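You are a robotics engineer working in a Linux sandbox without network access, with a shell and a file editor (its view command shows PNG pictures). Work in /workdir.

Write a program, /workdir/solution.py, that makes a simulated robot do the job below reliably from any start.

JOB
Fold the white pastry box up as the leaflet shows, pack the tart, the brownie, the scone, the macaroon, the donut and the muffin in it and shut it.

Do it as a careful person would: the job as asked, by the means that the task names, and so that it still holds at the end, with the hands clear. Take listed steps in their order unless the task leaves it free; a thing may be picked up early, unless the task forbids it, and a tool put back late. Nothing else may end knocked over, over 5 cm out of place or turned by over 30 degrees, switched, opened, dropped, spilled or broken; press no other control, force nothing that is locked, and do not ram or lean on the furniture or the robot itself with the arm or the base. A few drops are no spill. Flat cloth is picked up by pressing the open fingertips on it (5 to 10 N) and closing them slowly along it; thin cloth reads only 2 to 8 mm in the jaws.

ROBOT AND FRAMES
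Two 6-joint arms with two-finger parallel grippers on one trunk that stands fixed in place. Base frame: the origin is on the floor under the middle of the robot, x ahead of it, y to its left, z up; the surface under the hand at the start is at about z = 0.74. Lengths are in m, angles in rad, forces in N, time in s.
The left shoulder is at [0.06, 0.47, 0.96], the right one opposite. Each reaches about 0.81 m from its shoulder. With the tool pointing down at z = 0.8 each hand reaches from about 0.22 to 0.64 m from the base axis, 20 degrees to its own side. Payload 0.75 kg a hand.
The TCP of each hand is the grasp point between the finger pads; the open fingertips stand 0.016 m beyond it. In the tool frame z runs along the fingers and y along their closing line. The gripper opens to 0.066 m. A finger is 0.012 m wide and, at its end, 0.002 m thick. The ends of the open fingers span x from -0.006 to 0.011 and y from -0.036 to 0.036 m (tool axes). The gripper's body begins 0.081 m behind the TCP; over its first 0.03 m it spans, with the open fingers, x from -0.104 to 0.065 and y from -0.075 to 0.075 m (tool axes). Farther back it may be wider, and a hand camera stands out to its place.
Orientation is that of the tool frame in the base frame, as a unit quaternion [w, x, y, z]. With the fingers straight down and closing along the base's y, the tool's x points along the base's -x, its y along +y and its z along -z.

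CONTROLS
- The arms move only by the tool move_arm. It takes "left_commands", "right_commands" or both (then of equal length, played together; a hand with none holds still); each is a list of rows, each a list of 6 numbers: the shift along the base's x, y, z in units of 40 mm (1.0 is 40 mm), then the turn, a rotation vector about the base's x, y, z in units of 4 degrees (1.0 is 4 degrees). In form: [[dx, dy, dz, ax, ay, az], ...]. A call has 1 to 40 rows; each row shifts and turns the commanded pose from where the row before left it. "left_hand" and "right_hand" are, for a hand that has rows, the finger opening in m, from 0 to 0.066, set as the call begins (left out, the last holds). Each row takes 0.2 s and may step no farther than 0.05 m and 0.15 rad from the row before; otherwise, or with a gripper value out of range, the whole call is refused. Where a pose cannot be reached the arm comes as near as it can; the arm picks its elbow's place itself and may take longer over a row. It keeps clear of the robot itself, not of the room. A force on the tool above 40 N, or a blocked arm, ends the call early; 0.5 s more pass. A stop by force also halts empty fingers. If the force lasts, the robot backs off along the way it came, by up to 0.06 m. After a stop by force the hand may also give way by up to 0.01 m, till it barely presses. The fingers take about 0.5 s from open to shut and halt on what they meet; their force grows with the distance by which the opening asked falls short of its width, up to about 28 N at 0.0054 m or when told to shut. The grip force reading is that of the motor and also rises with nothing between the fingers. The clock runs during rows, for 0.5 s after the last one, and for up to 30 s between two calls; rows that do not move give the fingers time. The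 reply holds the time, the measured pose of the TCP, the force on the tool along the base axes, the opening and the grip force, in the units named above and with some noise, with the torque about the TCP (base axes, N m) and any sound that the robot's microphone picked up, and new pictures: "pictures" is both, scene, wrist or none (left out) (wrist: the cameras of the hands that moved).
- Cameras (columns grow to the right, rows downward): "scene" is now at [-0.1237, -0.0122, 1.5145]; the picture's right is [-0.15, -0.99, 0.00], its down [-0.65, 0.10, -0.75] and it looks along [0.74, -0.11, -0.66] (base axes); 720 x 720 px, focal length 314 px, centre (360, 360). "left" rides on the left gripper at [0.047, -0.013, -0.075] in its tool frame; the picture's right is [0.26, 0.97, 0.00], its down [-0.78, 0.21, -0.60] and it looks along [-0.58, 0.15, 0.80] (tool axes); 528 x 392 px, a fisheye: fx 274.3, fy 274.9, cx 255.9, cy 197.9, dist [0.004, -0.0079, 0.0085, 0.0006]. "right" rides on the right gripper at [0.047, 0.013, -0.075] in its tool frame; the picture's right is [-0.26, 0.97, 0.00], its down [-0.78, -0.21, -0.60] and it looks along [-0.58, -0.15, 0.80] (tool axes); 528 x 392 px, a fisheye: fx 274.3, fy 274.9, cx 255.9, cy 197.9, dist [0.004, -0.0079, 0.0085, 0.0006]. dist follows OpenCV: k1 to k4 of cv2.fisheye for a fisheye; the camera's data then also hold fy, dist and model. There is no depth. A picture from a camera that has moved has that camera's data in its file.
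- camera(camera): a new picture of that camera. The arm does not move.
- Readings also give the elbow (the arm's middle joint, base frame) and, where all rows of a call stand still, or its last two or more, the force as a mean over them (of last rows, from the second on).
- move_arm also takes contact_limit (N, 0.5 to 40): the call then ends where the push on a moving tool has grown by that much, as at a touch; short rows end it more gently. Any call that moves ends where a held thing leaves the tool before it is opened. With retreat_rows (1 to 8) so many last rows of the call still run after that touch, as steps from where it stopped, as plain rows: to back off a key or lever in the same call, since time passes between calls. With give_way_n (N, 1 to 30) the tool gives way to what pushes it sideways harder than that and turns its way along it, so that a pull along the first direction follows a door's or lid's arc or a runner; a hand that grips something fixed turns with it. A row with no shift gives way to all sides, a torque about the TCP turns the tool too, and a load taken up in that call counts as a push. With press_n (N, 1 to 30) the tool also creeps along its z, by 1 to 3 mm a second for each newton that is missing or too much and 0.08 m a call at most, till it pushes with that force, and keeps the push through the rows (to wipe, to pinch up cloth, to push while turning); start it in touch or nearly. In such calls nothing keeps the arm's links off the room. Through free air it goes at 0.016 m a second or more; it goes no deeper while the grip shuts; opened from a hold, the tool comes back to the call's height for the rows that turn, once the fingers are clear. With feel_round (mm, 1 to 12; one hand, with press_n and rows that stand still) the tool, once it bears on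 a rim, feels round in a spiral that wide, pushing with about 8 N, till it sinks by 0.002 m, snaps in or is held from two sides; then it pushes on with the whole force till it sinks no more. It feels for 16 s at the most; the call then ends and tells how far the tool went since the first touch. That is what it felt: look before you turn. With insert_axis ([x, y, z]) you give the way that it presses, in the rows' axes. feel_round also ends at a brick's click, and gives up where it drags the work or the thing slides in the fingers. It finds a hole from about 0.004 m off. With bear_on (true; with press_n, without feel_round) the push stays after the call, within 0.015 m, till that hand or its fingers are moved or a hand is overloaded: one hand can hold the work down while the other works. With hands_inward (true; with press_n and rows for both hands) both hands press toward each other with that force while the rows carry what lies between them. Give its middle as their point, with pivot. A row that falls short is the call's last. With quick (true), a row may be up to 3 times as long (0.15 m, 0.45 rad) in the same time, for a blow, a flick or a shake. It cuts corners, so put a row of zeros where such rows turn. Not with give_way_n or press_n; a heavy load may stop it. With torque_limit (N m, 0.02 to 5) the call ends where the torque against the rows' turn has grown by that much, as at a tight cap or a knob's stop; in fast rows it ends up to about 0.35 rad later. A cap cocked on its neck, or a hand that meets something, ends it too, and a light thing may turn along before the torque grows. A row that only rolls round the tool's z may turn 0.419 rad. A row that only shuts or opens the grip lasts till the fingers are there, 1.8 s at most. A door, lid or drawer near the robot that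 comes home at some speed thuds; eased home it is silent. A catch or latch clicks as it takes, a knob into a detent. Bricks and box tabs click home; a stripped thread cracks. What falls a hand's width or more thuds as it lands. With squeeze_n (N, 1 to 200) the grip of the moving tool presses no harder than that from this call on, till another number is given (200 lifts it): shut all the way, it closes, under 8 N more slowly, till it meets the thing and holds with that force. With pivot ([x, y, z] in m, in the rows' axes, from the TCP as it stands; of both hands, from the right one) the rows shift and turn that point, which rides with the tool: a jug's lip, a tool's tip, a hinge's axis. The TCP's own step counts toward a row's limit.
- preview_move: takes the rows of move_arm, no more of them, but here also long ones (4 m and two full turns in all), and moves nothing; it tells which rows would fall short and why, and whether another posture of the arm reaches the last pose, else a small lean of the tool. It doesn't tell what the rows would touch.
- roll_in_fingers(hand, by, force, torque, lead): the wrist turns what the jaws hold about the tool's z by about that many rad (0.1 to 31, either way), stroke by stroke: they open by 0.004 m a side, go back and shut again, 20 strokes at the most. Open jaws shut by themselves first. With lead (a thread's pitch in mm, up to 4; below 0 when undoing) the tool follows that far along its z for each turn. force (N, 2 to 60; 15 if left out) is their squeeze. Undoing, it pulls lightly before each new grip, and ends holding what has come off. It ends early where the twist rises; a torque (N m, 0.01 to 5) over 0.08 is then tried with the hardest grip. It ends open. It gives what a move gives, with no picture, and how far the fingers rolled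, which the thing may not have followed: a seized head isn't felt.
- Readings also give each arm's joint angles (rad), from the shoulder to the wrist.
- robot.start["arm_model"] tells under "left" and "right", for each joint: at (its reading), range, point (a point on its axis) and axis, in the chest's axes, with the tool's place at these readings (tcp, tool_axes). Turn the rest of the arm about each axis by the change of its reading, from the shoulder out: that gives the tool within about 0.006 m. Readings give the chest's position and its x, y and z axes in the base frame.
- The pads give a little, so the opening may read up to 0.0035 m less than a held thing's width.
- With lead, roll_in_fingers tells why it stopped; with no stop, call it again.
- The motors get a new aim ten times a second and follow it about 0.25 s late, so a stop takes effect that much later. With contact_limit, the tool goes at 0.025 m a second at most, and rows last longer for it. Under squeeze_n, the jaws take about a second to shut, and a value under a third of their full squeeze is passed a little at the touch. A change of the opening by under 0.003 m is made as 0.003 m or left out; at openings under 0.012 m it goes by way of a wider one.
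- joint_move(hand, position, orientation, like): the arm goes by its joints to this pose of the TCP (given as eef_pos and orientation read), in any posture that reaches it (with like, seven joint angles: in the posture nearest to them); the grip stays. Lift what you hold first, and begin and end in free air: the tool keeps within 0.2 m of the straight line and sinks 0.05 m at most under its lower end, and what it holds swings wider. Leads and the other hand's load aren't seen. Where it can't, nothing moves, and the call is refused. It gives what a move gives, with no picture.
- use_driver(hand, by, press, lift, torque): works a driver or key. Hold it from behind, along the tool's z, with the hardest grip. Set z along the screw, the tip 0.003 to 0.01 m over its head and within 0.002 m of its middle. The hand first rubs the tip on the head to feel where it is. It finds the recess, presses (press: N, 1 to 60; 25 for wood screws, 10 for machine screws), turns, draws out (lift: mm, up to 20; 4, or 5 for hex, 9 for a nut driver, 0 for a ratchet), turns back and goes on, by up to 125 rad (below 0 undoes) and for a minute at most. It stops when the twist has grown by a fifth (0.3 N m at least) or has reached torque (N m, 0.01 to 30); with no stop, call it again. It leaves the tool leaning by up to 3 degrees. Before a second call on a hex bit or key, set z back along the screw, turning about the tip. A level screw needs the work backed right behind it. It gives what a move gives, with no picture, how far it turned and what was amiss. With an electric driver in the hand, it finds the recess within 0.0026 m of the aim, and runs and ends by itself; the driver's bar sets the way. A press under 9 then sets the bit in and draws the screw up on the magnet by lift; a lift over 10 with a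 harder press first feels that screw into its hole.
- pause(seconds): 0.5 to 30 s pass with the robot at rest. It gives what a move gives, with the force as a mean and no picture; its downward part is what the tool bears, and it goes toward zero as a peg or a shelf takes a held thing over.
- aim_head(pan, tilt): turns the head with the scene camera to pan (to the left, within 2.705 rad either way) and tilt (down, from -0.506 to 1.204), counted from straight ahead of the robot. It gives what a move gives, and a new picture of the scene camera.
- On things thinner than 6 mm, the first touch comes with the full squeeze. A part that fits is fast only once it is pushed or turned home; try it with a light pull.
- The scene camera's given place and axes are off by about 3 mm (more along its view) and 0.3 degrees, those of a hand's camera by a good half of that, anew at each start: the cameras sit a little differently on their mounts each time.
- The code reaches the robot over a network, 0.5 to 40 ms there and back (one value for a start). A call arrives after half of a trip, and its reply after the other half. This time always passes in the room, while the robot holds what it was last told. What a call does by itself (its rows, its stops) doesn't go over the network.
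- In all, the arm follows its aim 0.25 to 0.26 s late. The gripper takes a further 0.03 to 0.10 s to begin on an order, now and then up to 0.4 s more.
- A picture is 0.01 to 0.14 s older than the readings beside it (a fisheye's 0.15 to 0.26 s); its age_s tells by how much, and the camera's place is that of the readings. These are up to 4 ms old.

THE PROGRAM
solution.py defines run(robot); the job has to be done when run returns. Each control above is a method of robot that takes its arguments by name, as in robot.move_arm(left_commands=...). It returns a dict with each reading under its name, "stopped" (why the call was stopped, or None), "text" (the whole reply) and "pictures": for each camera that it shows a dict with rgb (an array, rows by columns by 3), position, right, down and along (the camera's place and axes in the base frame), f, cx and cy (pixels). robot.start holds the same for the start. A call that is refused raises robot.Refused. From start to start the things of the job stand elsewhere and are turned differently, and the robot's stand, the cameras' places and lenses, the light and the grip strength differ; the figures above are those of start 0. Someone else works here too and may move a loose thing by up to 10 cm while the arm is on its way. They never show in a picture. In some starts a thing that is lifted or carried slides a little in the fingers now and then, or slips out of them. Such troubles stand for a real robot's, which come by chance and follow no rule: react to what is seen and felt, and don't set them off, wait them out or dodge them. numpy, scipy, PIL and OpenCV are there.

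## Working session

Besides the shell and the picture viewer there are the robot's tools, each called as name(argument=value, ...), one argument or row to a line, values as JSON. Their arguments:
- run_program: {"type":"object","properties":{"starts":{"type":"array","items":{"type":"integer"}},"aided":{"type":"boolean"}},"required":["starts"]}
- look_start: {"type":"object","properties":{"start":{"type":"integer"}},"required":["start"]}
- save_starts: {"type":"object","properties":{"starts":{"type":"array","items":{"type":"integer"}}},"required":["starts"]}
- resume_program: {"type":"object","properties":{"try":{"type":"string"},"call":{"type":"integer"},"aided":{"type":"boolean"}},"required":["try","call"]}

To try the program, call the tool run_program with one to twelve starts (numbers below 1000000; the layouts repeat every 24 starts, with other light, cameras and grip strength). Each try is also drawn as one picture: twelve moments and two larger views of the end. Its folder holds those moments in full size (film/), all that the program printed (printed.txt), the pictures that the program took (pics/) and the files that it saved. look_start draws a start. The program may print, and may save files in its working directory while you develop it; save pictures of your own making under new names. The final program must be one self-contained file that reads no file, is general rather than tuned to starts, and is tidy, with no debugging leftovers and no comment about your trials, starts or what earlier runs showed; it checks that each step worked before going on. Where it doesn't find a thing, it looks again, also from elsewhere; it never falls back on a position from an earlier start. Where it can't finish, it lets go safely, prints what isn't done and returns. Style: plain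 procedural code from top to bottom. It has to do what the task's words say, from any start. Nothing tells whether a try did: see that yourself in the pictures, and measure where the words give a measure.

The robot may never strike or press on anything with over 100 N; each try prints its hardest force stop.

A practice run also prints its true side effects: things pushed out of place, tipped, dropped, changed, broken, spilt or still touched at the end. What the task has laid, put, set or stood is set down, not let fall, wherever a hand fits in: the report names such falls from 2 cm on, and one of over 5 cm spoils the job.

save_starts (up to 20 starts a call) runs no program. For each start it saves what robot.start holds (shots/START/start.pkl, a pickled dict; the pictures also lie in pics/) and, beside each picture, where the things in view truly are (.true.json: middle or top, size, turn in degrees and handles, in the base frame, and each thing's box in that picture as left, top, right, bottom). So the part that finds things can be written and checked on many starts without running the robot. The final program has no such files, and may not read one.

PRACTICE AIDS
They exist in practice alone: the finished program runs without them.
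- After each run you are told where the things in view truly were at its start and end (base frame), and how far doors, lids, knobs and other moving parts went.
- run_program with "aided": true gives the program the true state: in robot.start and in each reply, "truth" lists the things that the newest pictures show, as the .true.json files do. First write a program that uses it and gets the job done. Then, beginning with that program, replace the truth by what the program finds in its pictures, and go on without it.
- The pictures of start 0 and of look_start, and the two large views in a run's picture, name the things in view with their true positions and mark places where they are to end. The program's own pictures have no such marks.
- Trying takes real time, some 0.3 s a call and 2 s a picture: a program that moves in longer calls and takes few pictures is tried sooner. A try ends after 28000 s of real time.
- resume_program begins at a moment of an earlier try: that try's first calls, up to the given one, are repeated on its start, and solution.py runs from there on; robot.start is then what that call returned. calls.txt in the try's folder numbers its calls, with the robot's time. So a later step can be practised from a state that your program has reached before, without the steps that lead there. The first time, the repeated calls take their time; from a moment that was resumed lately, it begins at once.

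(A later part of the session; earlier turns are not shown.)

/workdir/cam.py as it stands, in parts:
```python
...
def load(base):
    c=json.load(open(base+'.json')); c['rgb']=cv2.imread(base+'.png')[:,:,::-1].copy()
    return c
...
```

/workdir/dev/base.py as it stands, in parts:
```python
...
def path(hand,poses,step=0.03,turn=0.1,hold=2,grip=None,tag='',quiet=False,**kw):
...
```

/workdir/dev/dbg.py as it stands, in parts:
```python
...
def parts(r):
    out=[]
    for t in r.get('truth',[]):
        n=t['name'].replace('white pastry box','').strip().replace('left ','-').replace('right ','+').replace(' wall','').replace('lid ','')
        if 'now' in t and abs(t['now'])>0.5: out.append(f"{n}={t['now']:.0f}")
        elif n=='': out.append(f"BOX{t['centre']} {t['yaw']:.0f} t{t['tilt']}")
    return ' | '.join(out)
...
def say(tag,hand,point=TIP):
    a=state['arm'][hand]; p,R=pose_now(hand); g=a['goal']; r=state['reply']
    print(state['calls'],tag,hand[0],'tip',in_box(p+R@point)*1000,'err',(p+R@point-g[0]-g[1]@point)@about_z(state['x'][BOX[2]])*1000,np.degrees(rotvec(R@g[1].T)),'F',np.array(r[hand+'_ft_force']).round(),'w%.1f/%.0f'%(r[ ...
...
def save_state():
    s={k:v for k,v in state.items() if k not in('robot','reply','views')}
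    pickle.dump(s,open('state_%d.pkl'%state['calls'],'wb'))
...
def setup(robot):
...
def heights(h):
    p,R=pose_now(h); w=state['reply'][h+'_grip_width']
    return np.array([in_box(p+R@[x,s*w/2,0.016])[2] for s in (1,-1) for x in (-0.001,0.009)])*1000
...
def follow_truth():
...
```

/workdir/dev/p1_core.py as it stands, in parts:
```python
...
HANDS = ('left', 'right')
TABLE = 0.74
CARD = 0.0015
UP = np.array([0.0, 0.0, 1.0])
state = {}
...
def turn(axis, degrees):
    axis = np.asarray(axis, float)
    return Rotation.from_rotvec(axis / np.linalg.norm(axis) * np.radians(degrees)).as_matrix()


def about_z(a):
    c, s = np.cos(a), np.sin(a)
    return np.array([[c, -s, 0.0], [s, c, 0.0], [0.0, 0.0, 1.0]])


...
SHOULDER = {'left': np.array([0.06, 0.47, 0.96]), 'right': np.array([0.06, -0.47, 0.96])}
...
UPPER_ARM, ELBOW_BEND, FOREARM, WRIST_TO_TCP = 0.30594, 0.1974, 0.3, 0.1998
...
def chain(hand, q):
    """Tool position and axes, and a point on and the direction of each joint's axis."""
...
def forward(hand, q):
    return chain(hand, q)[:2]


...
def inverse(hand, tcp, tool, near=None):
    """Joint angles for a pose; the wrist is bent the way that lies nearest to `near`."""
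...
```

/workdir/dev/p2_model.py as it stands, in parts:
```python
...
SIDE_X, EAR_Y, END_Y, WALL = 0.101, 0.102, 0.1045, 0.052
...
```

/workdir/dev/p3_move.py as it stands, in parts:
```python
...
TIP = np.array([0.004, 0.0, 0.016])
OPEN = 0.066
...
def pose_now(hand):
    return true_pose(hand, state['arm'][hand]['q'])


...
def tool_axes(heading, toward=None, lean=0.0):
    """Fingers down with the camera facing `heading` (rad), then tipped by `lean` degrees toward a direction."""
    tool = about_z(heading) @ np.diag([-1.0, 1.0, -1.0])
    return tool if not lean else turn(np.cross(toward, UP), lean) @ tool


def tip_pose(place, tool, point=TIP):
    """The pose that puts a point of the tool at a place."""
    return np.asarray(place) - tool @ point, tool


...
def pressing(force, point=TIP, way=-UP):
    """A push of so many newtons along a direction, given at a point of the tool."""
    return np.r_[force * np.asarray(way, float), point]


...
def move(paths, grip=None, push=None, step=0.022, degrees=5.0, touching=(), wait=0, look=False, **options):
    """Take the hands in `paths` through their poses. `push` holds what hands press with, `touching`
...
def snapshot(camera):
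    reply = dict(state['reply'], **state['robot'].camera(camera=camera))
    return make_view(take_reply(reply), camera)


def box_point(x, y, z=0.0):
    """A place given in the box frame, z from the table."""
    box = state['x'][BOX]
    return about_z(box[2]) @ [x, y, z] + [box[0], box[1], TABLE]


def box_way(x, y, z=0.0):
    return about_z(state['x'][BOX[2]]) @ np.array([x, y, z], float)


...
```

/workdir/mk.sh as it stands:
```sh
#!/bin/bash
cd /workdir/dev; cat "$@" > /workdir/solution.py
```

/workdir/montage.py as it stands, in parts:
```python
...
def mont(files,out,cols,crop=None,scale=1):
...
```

View /workdir/pics/grip.png

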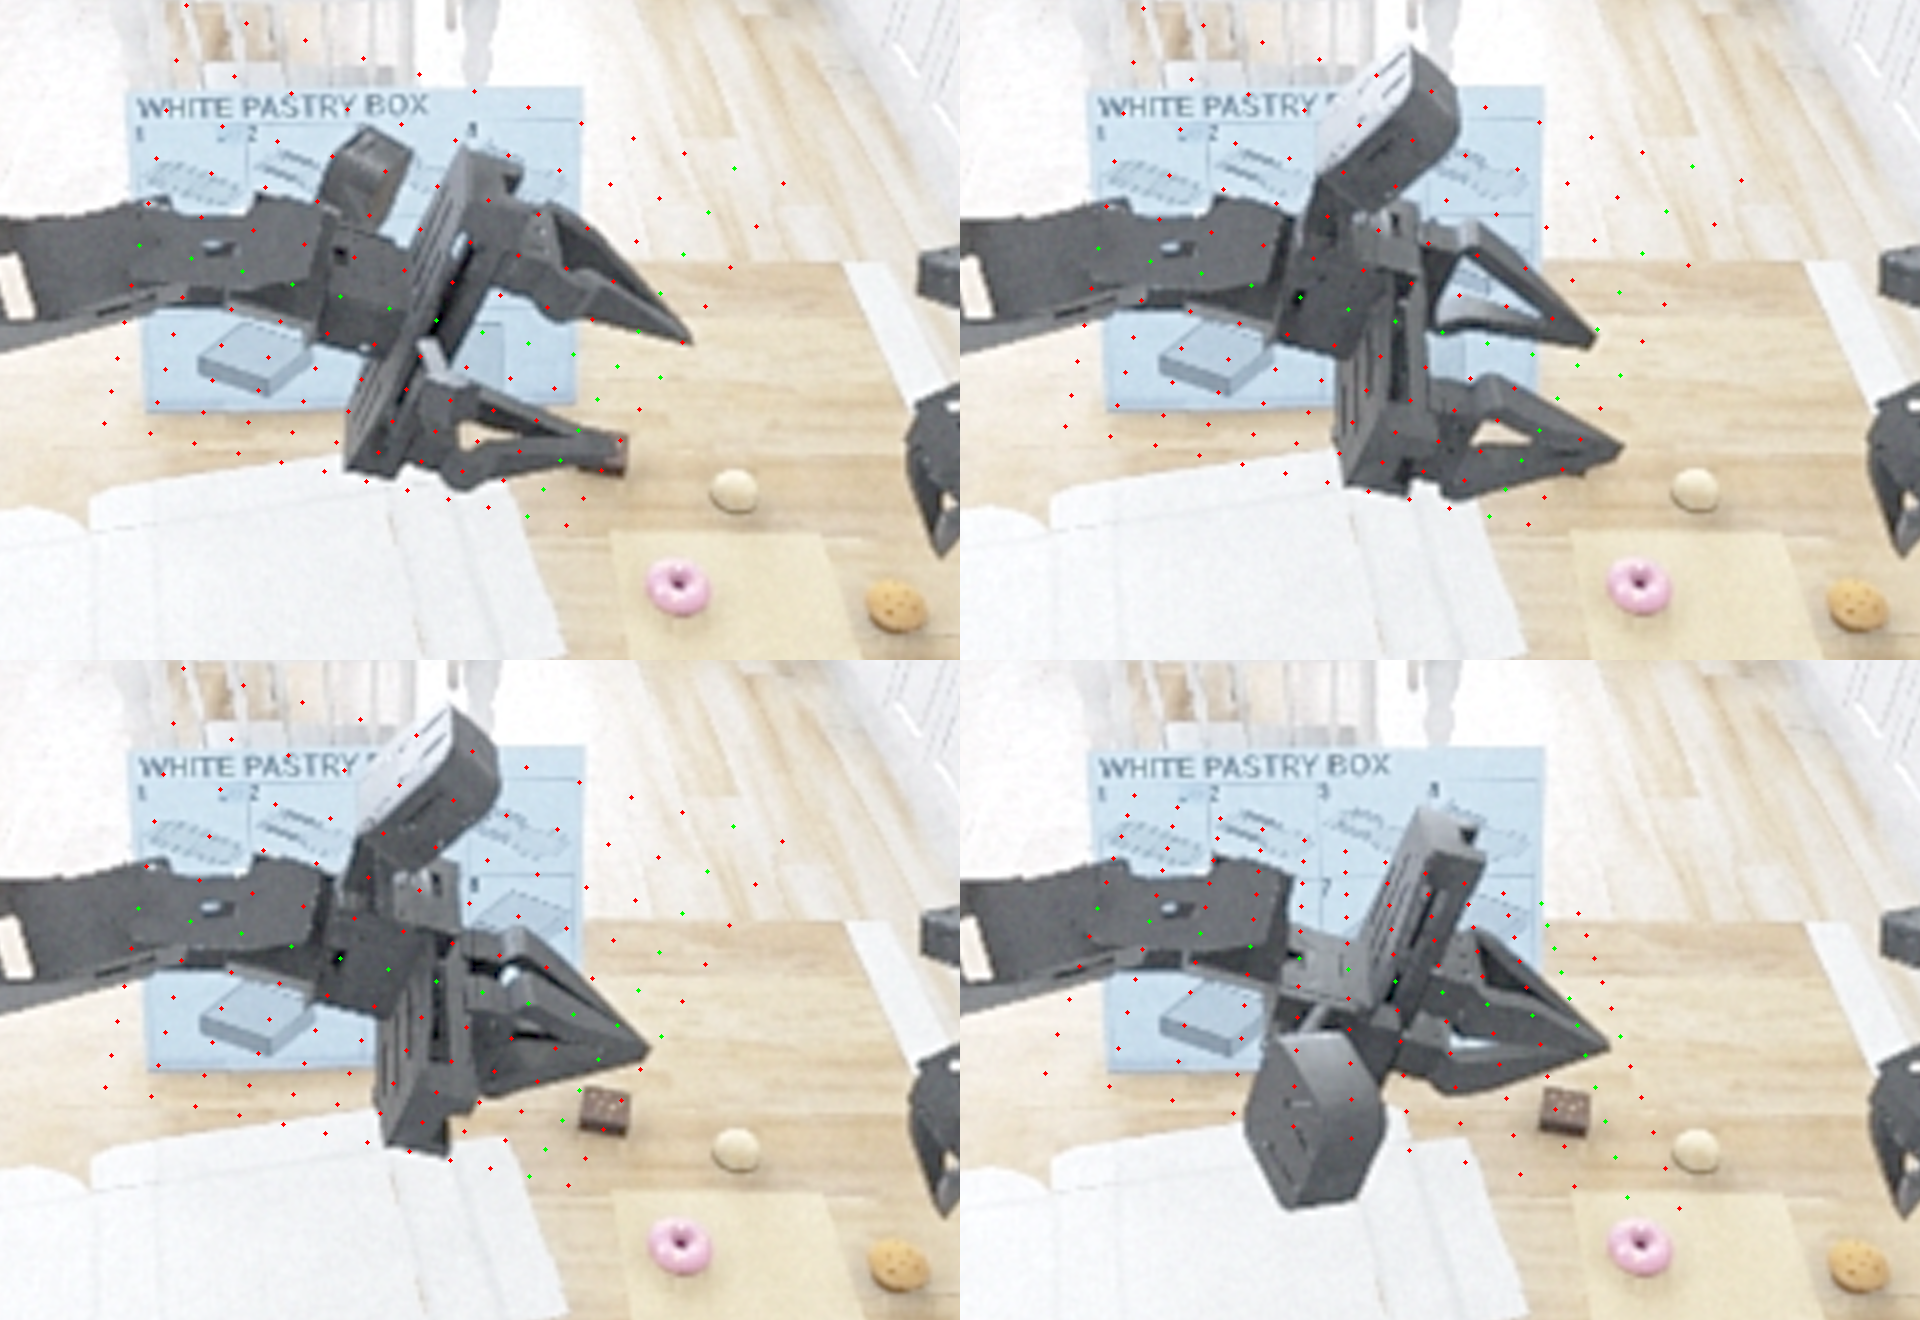

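View /workdir/pics/top0.png

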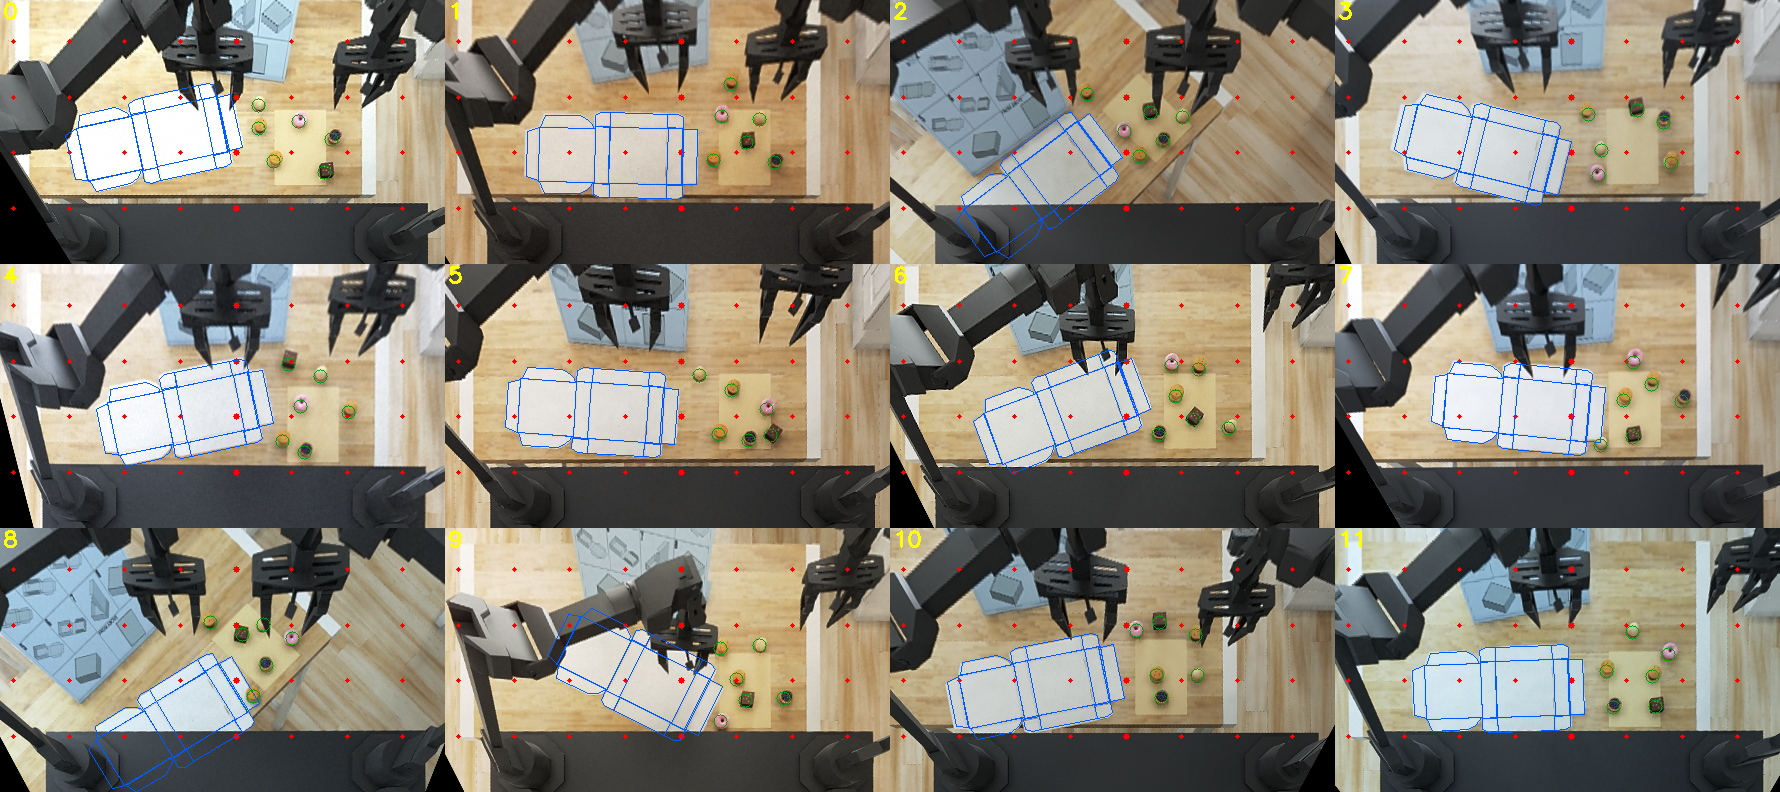

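```bash
cd /workdir && cat top.py && python - <<'E'
import json,glob
for s in (4,15):
    f=glob.glob(f'shots/{s}/pics/*scene.true.json')[0]
    d=json.load(open(f))
    for t in d['things']:
        if 'now' not in t: print({k:v for k,v in t.items() if k not in('box',)})
E
```

```text
import pickle,numpy as np,cv2,json,sys
exec(open('dev/p1_core.py').read()); exec(open('dev/p2_model.py').read())
TP=pickle.load(open('true_pose.pkl','rb'))
def top(s,cell=0.0036):
    r=pickle.load(open(f'shots/{s}/start.pkl','rb')); v=make_view(r,'scene')
    xs=np.arange(0.95,0.0,-cell); ys=np.arange(0.85,-0.75,-cell)
    P=np.dstack([*np.meshgrid(xs,ys,indexing='ij'),np.full((len(xs),len(ys)),TABLE)])
    px=to_pixels(v,P).astype(np.float32)
    im=cv2.remap(r['pictures']['scene']['rgb'],px[...,0],px[...,1],cv2.INTER_LINEAR)
    f=lambda x,y:(int((0.85-y)/cell),int((0.95-x)/cell))
    for x in (0.2,0.4,0.6,0.8):
        for y in np.arange(-0.6,0.81,0.2): cv2.circle(im,f(x,y),2 if abs(y)>0.01 else 3,(255,0,0),-1)
    fr=panel_frames(np.array(TP[s]),np.zeros(14))
    for n,(R,t) in fr.items():
        pts=np.array([f(*(R@[a,b,0]+t)[:2]) for a,b in PANELS[n][3]]); cv2.polylines(im,[pts],True,(0,90,255),1)
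    for t in json.load(open(f'shots/{s}/pics/000_scene.true.json'))['things']:
        if 'box' not in t['name']: cv2.circle(im,f(*t['centre'][:2]),7,(0,160,0),1)
    cv2.putText(im,str(s),(3,18),0,0.7,(255,255,0),2)
    return im
if __name__=='__main__':
    for k,rng in enumerate((range(12),range(12,24))):
        ims=[top(s) for s in rng]
        cv2.imwrite(f'pics/top{k}.png',np.vstack([np.hstack(ims[i:i+4]) for i in (0,4,8)])[...,::-1])
{'name': 'white pastry box', 'centre': [0.429, 0.092, 0.741], 'size': [0.202, 0.209, 0.002], 'yaw': 12.0, 'tilt': 0, 'foot_top_z': [0.74, 0.742]}
{'name': 'tart', 'centre': [0.271, -0.248, 0.751], 'size': [0.05, 0.049, 0.021], 'yaw': -119.0, 'tilt': 0, 'foot_top_z': [0.74, 0.761]}
{'name': 'white pastry box inside', 'top': [0.428, 0.093, 0.742], 'size': [0.176, 0.176], 'yaw': 12.0}
{'name': 'brownie', 'centre': [0.589, -0.189, 0.751], 'size': [0.046, 0.044, 0.022], 'yaw': 77.0, 'tilt': 0, 'foot_top_z': [0.74, 0.761]}
{'name': 'scone', 'centre': [0.312, -0.168, 0.753], 'size': [0.049, 0.048, 0.027], 'yaw': -68.0, 'tilt': 0, 'foot_top_z': [0.74, 0.767]}
{'name': 'macaroon', 'centre': [0.545, -0.302, 0.754], 'size': [0.042, 0.041, 0.028], 'yaw': 117.0, 'tilt': 0, 'foot_top_z': [0.74, 0.768]}
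{'name': 'donut', 'centre': [0.438, -0.232, 0.75], 'size': [0.054, 0.051, 0.02], 'yaw': -126.0, 'tilt': 0, 'foot_top_z': [0.74, 0.76]}
{'name': 'muffin', 'centre': [0.416, -0.403, 0.755], 'size': [0.048, 0.046, 0.03], 'yaw': 168.0, 'tilt': 0, 'foot_top_z': [0.74, 0.77]}
{'name': 'white pastry box', 'centre': [0.287, 0.179, 0.741], 'size': [0.202, 0.209, 0.002], 'yaw': 38.0, 'tilt': 0, 'foot_top_z': [0.74, 0.742]}
{'name': 'tart', 'centre': [0.351, -0.129, 0.751], 'size': [0.05, 0.049, 0.021], 'yaw': 85.0, 'tilt': 0, 'foot_top_z': [0.74, 0.761]}
{'name': 'white pastry box inside', 'top': [0.287, 0.18, 0.742], 'size': [0.176, 0.176], 'yaw': 38.0}
{'name': 'brownie', 'centre': [0.585, -0.055, 0.751], 'size': [0.046, 0.044, 0.022], 'yaw': 158.0, 'tilt': 0, 'foot_top_z': [0.74, 0.761]}
{'name': 'scone', 'centre': [0.5, -0.107, 0.753], 'size': [0.049, 0.048, 0.027], 'yaw': -108.0, 'tilt': 0, 'foot_top_z': [0.74, 0.767]}
{'name': 'macaroon', 'centre': [0.578, 0.156, 0.754], 'size': [0.042, 0.041, 0.028], 'yaw': 32.0, 'tilt': 0, 'foot_top_z': [0.74, 0.768]}
{'name': 'donut', 'centre': [0.546, 0.032, 0.75], 'size': [0.054, 0.051, 0.02], 'yaw': -107.0, 'tilt': 0, 'foot_top_z': [0.74, 0.76]}
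{'name': 'muffin', 'centre': [0.627, -0.18, 0.755], 'size': [0.048, 0.046, 0.03], 'yaw': -139.0, 'tilt': 0, 'foot_top_z': [0.74, 0.77]}
```

```bash
cd /workdir && cat > dev/p4_plan.py <<'E'
# ---------------------------------------------------------------- reach and clearance

PLATFORM_FRONT, PLATFORM_TOP = 0.172, 0.835
REST = {'left': (0.27, 0.43, 1.02), 'right': (0.27, -0.43, 1.02)}


def strain(hand, tcp, tool):
    """How near poses are to the arm's limits: 0 is easy, over 1 is not to be used."""
    w = tcp - WRIST_TO_TCP * tool[..., 2] - SHOULDER[hand]
    reach = np.linalg.norm(w, axis=-1)
    pitch = np.arctan2(np.hypot(w[..., 0], w[..., 1]), w[..., 2]) + np.arccos(np.minimum(reach / 0.604, 1))
    waist = np.arctan2(w[..., 1], w[..., 0])
    across = np.stack([-np.sin(waist), np.cos(waist), 0 * waist], -1)
    forearm = np.stack([np.sin(pitch) * np.cos(waist), np.sin(pitch) * np.sin(waist), np.cos(pitch)], -1)
    m = np.stack([np.cross(across, forearm), across, forearm], -2) @ tool
    roll, bend = np.arctan2(m[..., 1, 2], m[..., 0, 2]), np.arccos(np.clip(m[..., 2, 2], -1, 1))
    spin = np.arctan2(m[..., 2, 1], -m[..., 2, 0])
    terms = [(reach - 0.52) / 0.072, (0.24 - reach) / 0.08, (0.6 - bend) / 0.35, (bend - 1.75) / 0.3,
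             (np.abs(roll) - 1.9) / 0.8, (np.abs(spin) - 2.2) / 0.65, (np.abs(waist) - 1.7) / 0.5]
    return np.maximum(np.max(terms, 0), 0)


def hand_balls(opening):
    """Balls (x, y, z, radius) in the tool frame that cover the hand; the first six are the fingers' ends."""
    balls = [(x, s * (opening / 2 + y), z, r) for x, y, z, r in
             ((0.003, 0.003, 0.006, 0.007), (0.001, 0.007, -0.009, 0.012), (-0.001, 0.013, -0.03, 0.019),
              (-0.003, 0.016, -0.058, 0.027)) for s in (1, -1)]
    balls += [(0.0, y, -0.097, 0.025) for y in (-0.058, -0.029, 0.0, 0.029, 0.058)]
    balls += [(-0.05, 0.0, -0.115, 0.028), (-0.08, 0.0, -0.108, 0.031), (0.04, 0.0, -0.097, 0.026)]
    return np.array(balls + [(0.0, 0.0, z, 0.042) for z in (-0.135, -0.17, -0.205)])


def placed_balls(tcp, tool, opening):
    balls = hand_balls(opening)
    return tcp[..., None, :] + balls[:, :3] @ np.swapaxes(tool, -1, -2), balls[:, 3]


def arm_balls(hand, pose, opening):
    centres, radii = placed_balls(*pose, opening)
    elbow, wrist = chain(hand, inverse(hand, *pose))[2][2:4]
    return np.vstack([centres, np.linspace(wrist, elbow, 6)]), np.r_[radii, np.full(6, 0.05)]


def gap_between(one, other):
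    distance = np.linalg.norm(one[0][..., :, None, :] - other[0], axis=-1)
    return (distance - one[1][:, None] - other[1]).min((-1, -2))


def gap_to_room(balls):
    """Clearance of a hand's body from the table, and of all of it from the robot's platform."""
    centres, radii = balls
    table = (centres[..., 6:, 2] - radii[6:] - TABLE).min(-1)
    outside = np.maximum(centres[..., [0, 2]] - [PLATFORM_FRONT, PLATFORM_TOP], 0)
    return np.minimum(table, (np.linalg.norm(outside, axis=-1) - radii).min(-1))


def choose_tool(hand, tools, dislike, places, point=TIP, opening=OPEN, avoid=None):
    """The best of some tool orientations for taking a point of the tool through some places.
    Returns its trouble (over 1: not to be used) and its index."""
    tools = np.asarray(tools)[:, None]
    tcp = np.asarray(places) - tools @ point
    balls = placed_balls(tcp, tools, opening)
    trouble = np.maximum(strain(hand, tcp, tools), (0.025 - gap_to_room(balls)) / 0.02)
    if avoid is not None:
        trouble = np.maximum(trouble, (0.035 - gap_between(balls, avoid)) / 0.027)
    trouble = trouble.max(1)
    best = int(np.argmin(trouble ** 2 + 5 * (trouble > 1) + dislike))
    return trouble[best], best


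def raised(pose, height):
    """The pose lifted till the lowest part of the hand is at least `height` over the table."""
    centres, radii = placed_balls(*pose, OPEN)
    lowest = min((centres[:, 2] - radii).min(), (pose[0] + pose[1] @ TIP)[2])
    return pose[0] + UP * max(0.0, TABLE + height - lowest), pose[1]


def route(hand, pose, height):
    """Poses that lead up, across by the joints, and to just over the given pose."""
    start = raised(state['arm'][hand]['goal'], height)
    first, last = inverse(hand, *start, state['arm'][hand]['q']), inverse(hand, *raised(pose, height))
    count = int(np.abs(last - first).max() / 0.125) + 1
    steps = [first] + [first + (last - first) * k / count for k in range(1, count + 1)]
    poses = [raised(forward(hand, q), height) for q in steps]
    return [raised(p, PLATFORM_TOP + 0.025 - TABLE) if gap_to_room(placed_balls(*p, OPEN)) < 0.01 else p for p in poses]


def other(hand):
    return HANDS[1 - HANDS.index(hand)]


def rest_pose(hand):
    return np.array(REST[hand]), tool_axes(0.0)


def travel(hand, pose, height=0.08, **options):
    """Take a hand through free air to a pose."""
    return move({hand: route(hand, pose, height) + [pose]}, step=0.04, degrees=8.0, **options)


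E
cat > dev/p5_fold.py <<'E'
# ---------------------------------------------------------------- folding

PAD_EDGE = np.array([0.004, OPEN / 2, 0.016])


def plan_hold(hand, place, across=None):
    """Tool for pressing both open fingertips on a place."""
    away = place - SHOULDER[hand]
    bearing = np.arctan2(away[1], away[0])
    options = [(h, lean) for h in np.radians(np.arange(-40, 41, 20)) for lean in range(0, 51, 5)]
    tools = [tool_axes(bearing + h, about_z(bearing + h)[:, 0], lean) for h, lean in options]
    dislike = [0.3 * h ** 2 + ((lean - 38) / 40) ** 2 for h, lean in options]
    trouble, best = choose_tool(hand, tools, dislike, [place], np.array([0.009, 0, 0.016]))
    return trouble, tools[best]


def lowest_corner(tool, y):
    """The corner of a fingertip that meets a level surface first."""
    slope = np.clip(-tool[2, 0] / 0.05, -1, 1)
    return np.array([0.004 + 0.005 * slope, y, 0.016])


def hold(hand, place, tool, force=18):
    point = lowest_corner(tool, 0.0)
    travel(hand, tip_pose(place + 0.012 * UP, tool, point), grip={hand: OPEN})
    move({hand: [tip_pose(place, tool, point)]}, push={hand: pressing(force, point)}, step=0.004, wait=1)


def lift_off(hand, height=0.03):
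    tcp, tool = state['arm'][hand]['goal']
    move({hand: [(tcp + 0.004 * UP, tool)]}, step=0.002, touching=(hand,))
    move({hand: [(tcp + height * UP, tool)]})


def plan_scoop(hand, places, inward, avoid):
    """Tool for pushing a flap's edge inward with the pad of one open finger; and which finger."""
    along = np.cross(inward, UP)
    heading = np.arctan2(along[1], along[0])
    options = [(s, lean, side) for s in (1, -1) for lean in (8, 14, 20, 26) for side in range(-40, 41, 10)]
    best = []
    for finger in (1, -1):
        mine = [o for o in options if o[0] == finger]
        tools = [turn(inward, side) @ tool_axes(heading + (np.pi if s > 0 else 0), inward, lean) for s, lean, side in mine]
        dislike = [((lean - 22) / 25) ** 2 + (side / 70) ** 2 for _, lean, side in mine]
        trouble, k = choose_tool(hand, tools, dislike, places, PAD_EDGE * [1, finger, 1], avoid=avoid)
        best.append((trouble ** 2 + dislike[k], trouble, tools[k], finger, mine[k]))
    return min(best, key=lambda b: b[0])[1:]


E
cat >> dev/dbg.py <<'E'
def load_state(robot,blob):
    import base64
    state.update(pickle.loads(base64.b64decode(blob))); state['robot']=robot; state['reply']=robot.start
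def peek(tag=''):
    v=snapshot('scene'); print(state['calls'],tag,parts(state['reply'])); follow_truth(); return v
E
cat > st.sh <<'E'
#!/bin/bash
# st.sh run_dir call -> dev/state.py
python - "$1" "$2" <<'P'
import sys,base64,glob
f=glob.glob(f'/workdir/runs/{sys.argv[1]}*/state_{sys.argv[2]}.pkl')[0]
open('/workdir/dev/state.py','w').write('BLOB=%r\n'%base64.b64encode(open(f,'rb').read()).decode())
print(f)
P
E
chmod +x st.sh
cat > dev/e9.py <<'E'
def scoop(hand,crease,inward,width,avoid,end=170):
    at=lambda out,z: crease-inward*out+UP*z
    r=0.035
    arc=[(width-0.012,0.015),(0.022,0.022)]+[(r*np.cos(a),r*np.sin(a)+0.002) for a in np.radians(np.arange(80,end+1,15))]
    trouble,tool,finger,opt=plan_scoop(hand,[at(width+0.007,0),at(*arc[-1])],inward,avoid)
    print('scoop',trouble,opt,tool[:,1]@inward*finger)
    point=lowest_corner(tool,finger*OPEN/2)
    P=lambda out,z: tip_pose(at(out,z),tool,point)
    travel(hand,P(width+0.008,0.012),grip={hand:OPEN},look=True); say('above',hand,point)
    move({hand:[P(width+0.008,0.0)]},push={hand:pressing(5,point)},step=0.004); say('down',hand,point)
    move({hand:[P(width-0.001,0.0)]},push={hand:pressing(1,point,7*inward-5*UP)},step=0.003,look=True); say('in',hand,point)
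    move({hand:[P(width-0.004,0.008)]},push={hand:pressing(1,point,5*inward)},step=0.003,look=True); say('rise',hand,point)
    move({hand:[P(*a) for a in arc[:2]]},push={hand:pressing(1,point,2*inward)},step=0.006,look=True); say('rise2',hand,point)
    move({hand:[P(*a) for a in arc[2:]]},push={hand:pressing(4,point)},step=0.01,look=True); say('over',hand,point)
    peek()
    move({hand:[P(-0.03,0.03),P(-0.02,0.07)]},step=0.015,look=True); say('off',hand,point)
def run(robot):
    setup(robot); save_state()
    travel('left',rest_pose('left'))
    place=box_point(0.0,-0.06,CARD)
    tr,tool=plan_hold('right',place); print('hold',tr,tool[:,2])
    hold('right',place,tool); say('hold','right'); print(heights('right')); peek(); save_state()
    avoid=arm_balls('right',pose_now('right'),OPEN)
    for s in (-1,1):
        scoop('left',box_point(s*SIDE_X,0.05),box_way(-s,0),WALL,avoid); peek(); save_state()
    travel('left',rest_pose('left')); peek(); save_state()
    print(' '*3500)
E
./mk.sh p1_core.py p2_model.py p3_move.py p4_plan.py p5_fold.py dbg.py e9.py; cat last.sh
```

```text
#!/bin/bash
# usage: last.sh [first line] [last line] [width]
d=$(ls -d /workdir/runs/* | tail -1); grep -v '^\.\?$' $d/printed.txt | sed -n "${1:-1},${2:-400}p" | cut -c1-${3:-170}
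```

run_program(
  starts=[5],
  aided=true,
)

```text
start 5: the program ran to its end; ended at 65 s after 31 calls; force stops 1, the hardest at 45 N; side effects: tart box is still touched; picture: runs/018_start5/film.png
truly, at the start (base frame, m): white pastry box middle [0.415, 0.226, 0.741], turned -4.0 degrees; tart middle [0.314, -0.241, 0.751], turned -155.0 degrees; white pastry box inside top [0.415, 0.227, 0.742], turned -4.0 degrees; brownie middle [0.333, -0.323, 0.751], turned -35.0 degrees; scone middle [0.337, -0.135, 0.753], turned -80.0 degrees; macaroon middle [0.547, -0.065, 0.754], turned -7.0 degrees; donut middle [0.428, -0.306, 0.75], turned 150.0 degrees; muffin middle [0.493, -0.182, 0.755], turned 65.0 degrees; white pastry box left front ear middle [0.28, 0.103, 0.741], turned to -0.0 degrees (shut 90.0, open 0.0); white pastry box front wall middle [0.406, 0.095, 0.741], turned to -0.0 degrees (shut 90.0, open 0.0); white pastry box wall top middle [0.405, 0.067, 0.741], turned to -0.0 degrees (shut 90.0, open 0.0); white pastry box inner wall middle [0.403, 0.039, 0.741], turned to -0.0 degrees (shut 90.0, open 0.0); white pastry box left side middle [0.288, 0.234, 0.741], turned to 0.0 degrees (shut 90.0, open 0.0); white pastry box right front ear middle [0.533, 0.086, 0.741], turned to -0.0 degrees (shut 90.0, open 0.0); white pastry box right side middle [0.542, 0.217, 0.741], turned to 0.0 degrees (shut 90.0, open 0.0); white pastry box left back ear middle [0.298, 0.364, 0.741], turned to 0.0 degrees (shut 90.0, open 0.0)
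truly, at the end (base frame, m): white pastry box middle [0.405, 0.227, 0.741], turned -5.0 degrees; tart middle [0.314, -0.241, 0.751], turned -155.0 degrees; white pastry box inside top [0.405, 0.228, 0.742], turned -5.0 degrees; brownie middle [0.333, -0.323, 0.751], turned -35.0 degrees; scone middle [0.337, -0.135, 0.753], turned -80.0 degrees; macaroon middle [0.547, -0.065, 0.754], turned -7.0 degrees; muffin middle [0.493, -0.182, 0.755], turned 65.0 degrees; white pastry box front wall middle [0.394, 0.097, 0.741], turned to 0.0 degrees (shut 90.0, open 0.0); white pastry box wall top middle [0.391, 0.068, 0.741], turned to -0.0 degrees (shut 90.0, open 0.0); white pastry box inner wall middle [0.389, 0.041, 0.741], turned to -0.0 degrees (shut 90.0, open 0.0); white pastry box right front ear middle [0.52, 0.085, 0.741], turned to 0.0 degrees (shut 90.0, open 0.0); white pastry box right side middle [0.531, 0.216, 0.741], turned to -0.0 degrees (shut 90.0, open 0.0); white pastry box left front ear middle [0.267, 0.107, 0.741], turned to 0.0 degrees (shut 90.0, open 0.0); white pastry box left side middle [0.278, 0.238, 0.741], turned to 0.0 degrees (shut 90.0, open 0.0); white pastry box back wall middle [0.416, 0.357, 0.741], turned to -0.0 degrees (shut 90.0, open 0.0); white pastry box right back ear middle [0.542, 0.346, 0.741], turned to 0.0 degrees (shut 90.0, open 0.0)
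truly, parts that move: white pastry box left front ear turns from 90 (shut) to 0 (open) degrees: -0 at the start, -0 to -0 on the way, 0 at the end; white pastry box front wall turns from 90 (shut) to 0 (open) degrees: -0 at the start, -0 to -0 on the way, 0 at the end; white pastry box wall top turns from 90 (shut) to 0 (open) degrees: -0 at the start, -0 to -0 on the way, -0 at the end; white pastry box inner wall turns from 90 (shut) to 0 (open) degrees: -0 at the start, -0 to -0 on the way, -0 at the end; white pastry box left side turns from 90 (shut) to 0 (open) degrees: 0 at the start, 0 to 0 on the way, 0 at the end; white pastry box right front ear turns from 90 (shut) to 0 (open) degrees: -0 at the start, -0 to -0 on the way, 0 at the end; white pastry box right side turns from 90 (shut) to 0 (open) degrees: 0 at the start, 0 to 0 on the way, -0 at the end; white pastry box left back ear turns from 90 (shut) to 0 (open) degrees: 0 at the start, 0 to 0 on the way, 0 at the end
```

```bash
cd /workdir && ./last.sh 8 80 230
```

```text
7 cal 344 0.75 r tip [  60.3 -250.2  107. ] err [-1.2 -1.  -0.3] [-0.2  0.7  0.1] F [-14. -12.  -1.] w65.9/0 BOX[0.415, 0.226, 0.741] -4 t0
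right [ -6.7  -3.2   1.8  61.  -31.3  35.8   0.2  -1.2  -0.1  -0.2   0.2   0.6  -0.1  -0.2] [413.2 232.5 -57.4] [ 2.1  9.5  1.7 -3.7 -1.2  0.9 -0.   0.6  0.7 -0.8 -2.4 -0.1]
hold 0.9492778314222783 [ 0.3  0.6 -0.7]
  !! 10 ['right hand out of reach, approached as far as the arm can: row 2 (row 2: joint 2 at its end (1 is at the shoulder); short by 0.008 m and 0.017 rad)']
10 hold r tip [ -1.9 -60.8   6.2] err [0. 0. 0.] [0. 0. 0.] F [2. 4. 5.] w65.9/0 
[9.8 2.8 9.7 2.6]
  !! 11 ['taken']
11  BOX[0.416, 0.226, 0.741] -4 t0
scoop 0.382916244672059 (1, 8, -30) -0.9902680687415704
12 above l tip [-162.8   51.3   13.2] err [-1.8  1.3  1.2] [0.4 0.  0.1] F [1. 0. 3.] w65.9/0 BOX[0.416, 0.226, 0.741] -4 t0
13 down l tip [-165.7   52.4    2.1] err [-4.7  2.4  2.1] [ 0.4  0.4 -0.4] F [-8.  8. 21.] w65.9/0 
  !! 14 ['stopped in row 4 (left hand): the force on the tool passed its limit at 45 N (the readings are from after the stop); the commanded pose is now the mea']
14 in l tip [-165.7   52.4    2.1] err [0. 0. 0.] [0. 0. 0.] F [-2.  6. 11.] w65.9/0 BOX[0.416, 0.226, 0.741] -4 t0
15 rise l tip [-142.9   50.9    9.6] err [6.1 0.9 1.6] [ 0.  -0.6  0.6] F [-2. -0. -5.] w65.9/0 BOX[0.416, 0.226, 0.741] -4 t0
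16 rise2 l tip [-121.6   51.2   21.7] err [ 1.4  1.2 -0.3] [ 0.5 -0.4  0.2] F [-2. -1. -5.] w65.9/0 BOX[0.416, 0.226, 0.741] -4 t0
17 over l tip [-70.1  50.5   3.7] err [-3.6  0.5 -4.4] [ 0.2  0.2 -0.1] F [-7.  2.  6.] w65.9/0 BOX[0.416, 0.226, 0.741] -4 t0
  !! 18 ['taken']
18  BOX[0.416, 0.226, 0.741] -4 t0
19 off l tip [-80.7  49.4  67.7] err [ 0.3 -0.6 -2.3] [ 0.3 -0.2  0.1] F [ 7. -1. -5.] w65.9/0 BOX[0.416, 0.226, 0.741] -4 t0
  !! 20 ['taken']
20  BOX[0.416, 0.226, 0.741] -4 t0
scoop 0.2545803058599882 (-1, 8, 10) -0.9902680687415703
21 above l tip [160.   53.2   8.8] err [-1.   3.2 -3.2] [ 0.4 -0.  -0.3] F [ 3. -1.  3.] w65.9/0 BOX[0.416, 0.226, 0.741] -4 t0
22 down l tip [158.6  52.9  -1.2] err [-2.4  2.9 -1.2] [0.3 0.6 0.2] F [-18.   6.   9.] w64.8/0 
23 in l tip [147.9  51.4  -0.7] err [-4.1  1.4 -0.7] [ 0.3  0.9 -0. ] F [14. -2.  2.] w65.9/0 BOX[0.408, 0.227, 0.741] -5 t0
24 rise l tip [145.1  47.5   7.2] err [-3.9 -2.5 -0.8] [-0.1  1.  -0.4] F [14. -4. -5.] w65.9/0 BOX[0.405, 0.227, 0.741] -5 t0
25 rise2 l tip [124.2  49.7  24.8] err [ 1.2 -0.3  2.8] [ 0.2  0.1 -0.2] F [13. -3. -4.] w65.9/0 BOX[0.405, 0.227, 0.741] -5 t0
26 over l tip [67.  52.8  5.8] err [ 0.5  2.8 -2.3] [0.4 0.5 0.2] F [ 3. -1.  3.] w65.9/0 BOX[0.405, 0.227, 0.741] -5 t0
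  !! 27 ['taken']
27  BOX[0.405, 0.227, 0.741] -5 t0
28 off l tip [92.2 54.4 72.8] err [1.  3.2 2.8] [ 0.5 -0.   0. ] F [ 2. -0. -5.] w65.9/0 BOX[0.405, 0.227, 0.741] -5 t0
  !! 29 ['taken']
29  BOX[0.405, 0.227, 0.741] -5 t0
  !! 31 ['taken']
31  BOX[0.405, 0.227, 0.741] -5 t0
                                                                                                                                                                                                                                      
```

```bash
cd /workdir && ls runs/018_start5/pics | tr '\n' ' '; cat montage.py; grep -n "stopped in row" runs/018_start5/printed.txt | head -2; sed -n 12,15p runs/018_start5/calls.txt | cut -c1-400
```

```text
000_left.json 000_left.png 000_right.json 000_right.png 000_scene.json 000_scene.png 001_left.json 001_left.png 002_left.json 002_left.png 004_left.json 004_left.png 006_left.json 006_left.png 007_right.json 007_right.png 009_right.json 009_right.png 010_right.json 010_right.png 016_scene.json 016_scene.png 017_left.json 017_left.png 020_left.json 020_left.png 021_left.json 021_left.png 022_left.json 022_left.png 024_left.json 024_left.png 025_scene.json 025_scene.png 026_left.json 026_left.png 027_scene.json 027_scene.png 028_left.json 028_left.png 030_left.json 030_left.png 032_left.json 032_left.png 033_left.json 033_left.png 034_left.json 034_left.png 036_scene.json 036_scene.png 037_left.json 037_left.png 038_scene.json 038_scene.png 040_scene.json 040_scene.png import sys
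from PIL import Image
def mont(files,out,cols,crop=None,scale=1):
    ims=[Image.open(f).convert('RGB') for f in files]
    if crop: ims=[i.crop(crop) for i in ims]
    ims=[i.resize((int(i.width*scale),int(i.height*scale)),Image.LANCZOS) for i in ims]
    w=max(i.width for i in ims);h=max(i.height for i in ims)
    rows=(len(ims)+cols-1)//cols
    M=Image.new('RGB',(w*cols,h*rows))
    for k,i in enumerate(ims): M.paste(i,((k%cols)*w,(k//cols)*h))
    M.save(out)
19:  !! 14 ['stopped in row 4 (left hand): the force on the tool passed its limit at 45 N (the readings are from after the stop); the commanded pose is now the mea']
12 37.4 s move_arm
13 38.5 s move_arm
14 39.8 s move_arm
15 41.7 s move_arm
```

View /workdir/runs/018_start5/film.png

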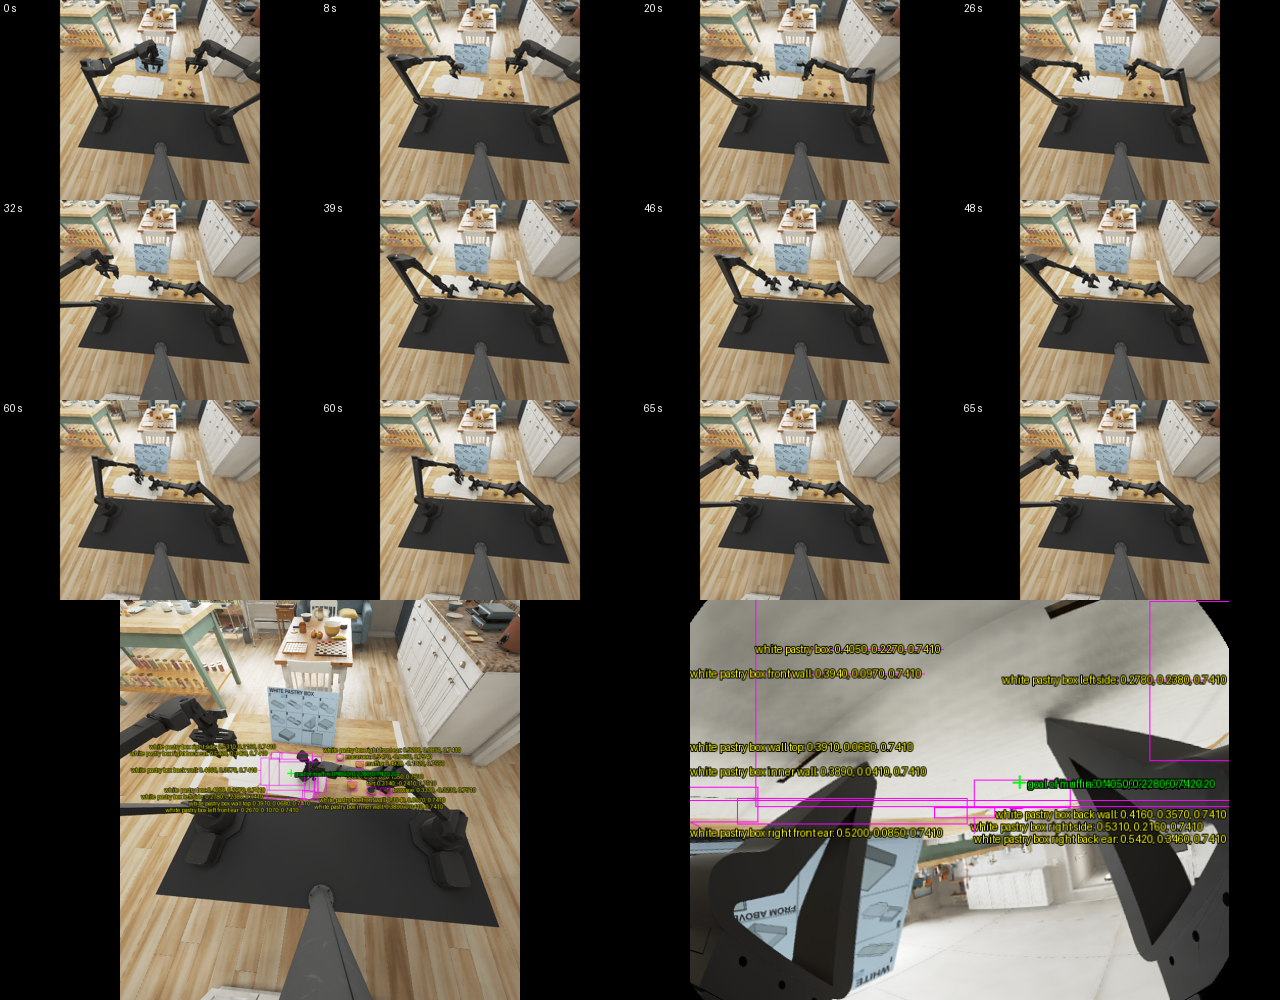

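```bash
cd /workdir && cat > wv.sh <<'E'
#!/bin/bash
# wv.sh run cols scale names...
d=$(ls -d /workdir/runs/$1* | head -1); c=$2; s=$3; shift 3
python - "$d" "$c" "$s" "$@" <<'P'
import sys,glob
sys.path.insert(0,'/workdir')
from montage import mont
d=sys.argv[1]
fs=[f for n in sys.argv[4:] for f in sorted(glob.glob(f'{d}/pics/{n}*.png'))]
mont(fs,'/workdir/pics/m.png',int(sys.argv[2]),scale=float(sys.argv[3]))
P
E
chmod +x wv.sh; ./wv.sh 018 3 1 017 020 021 028 030 032
```

```text
(no output)
```

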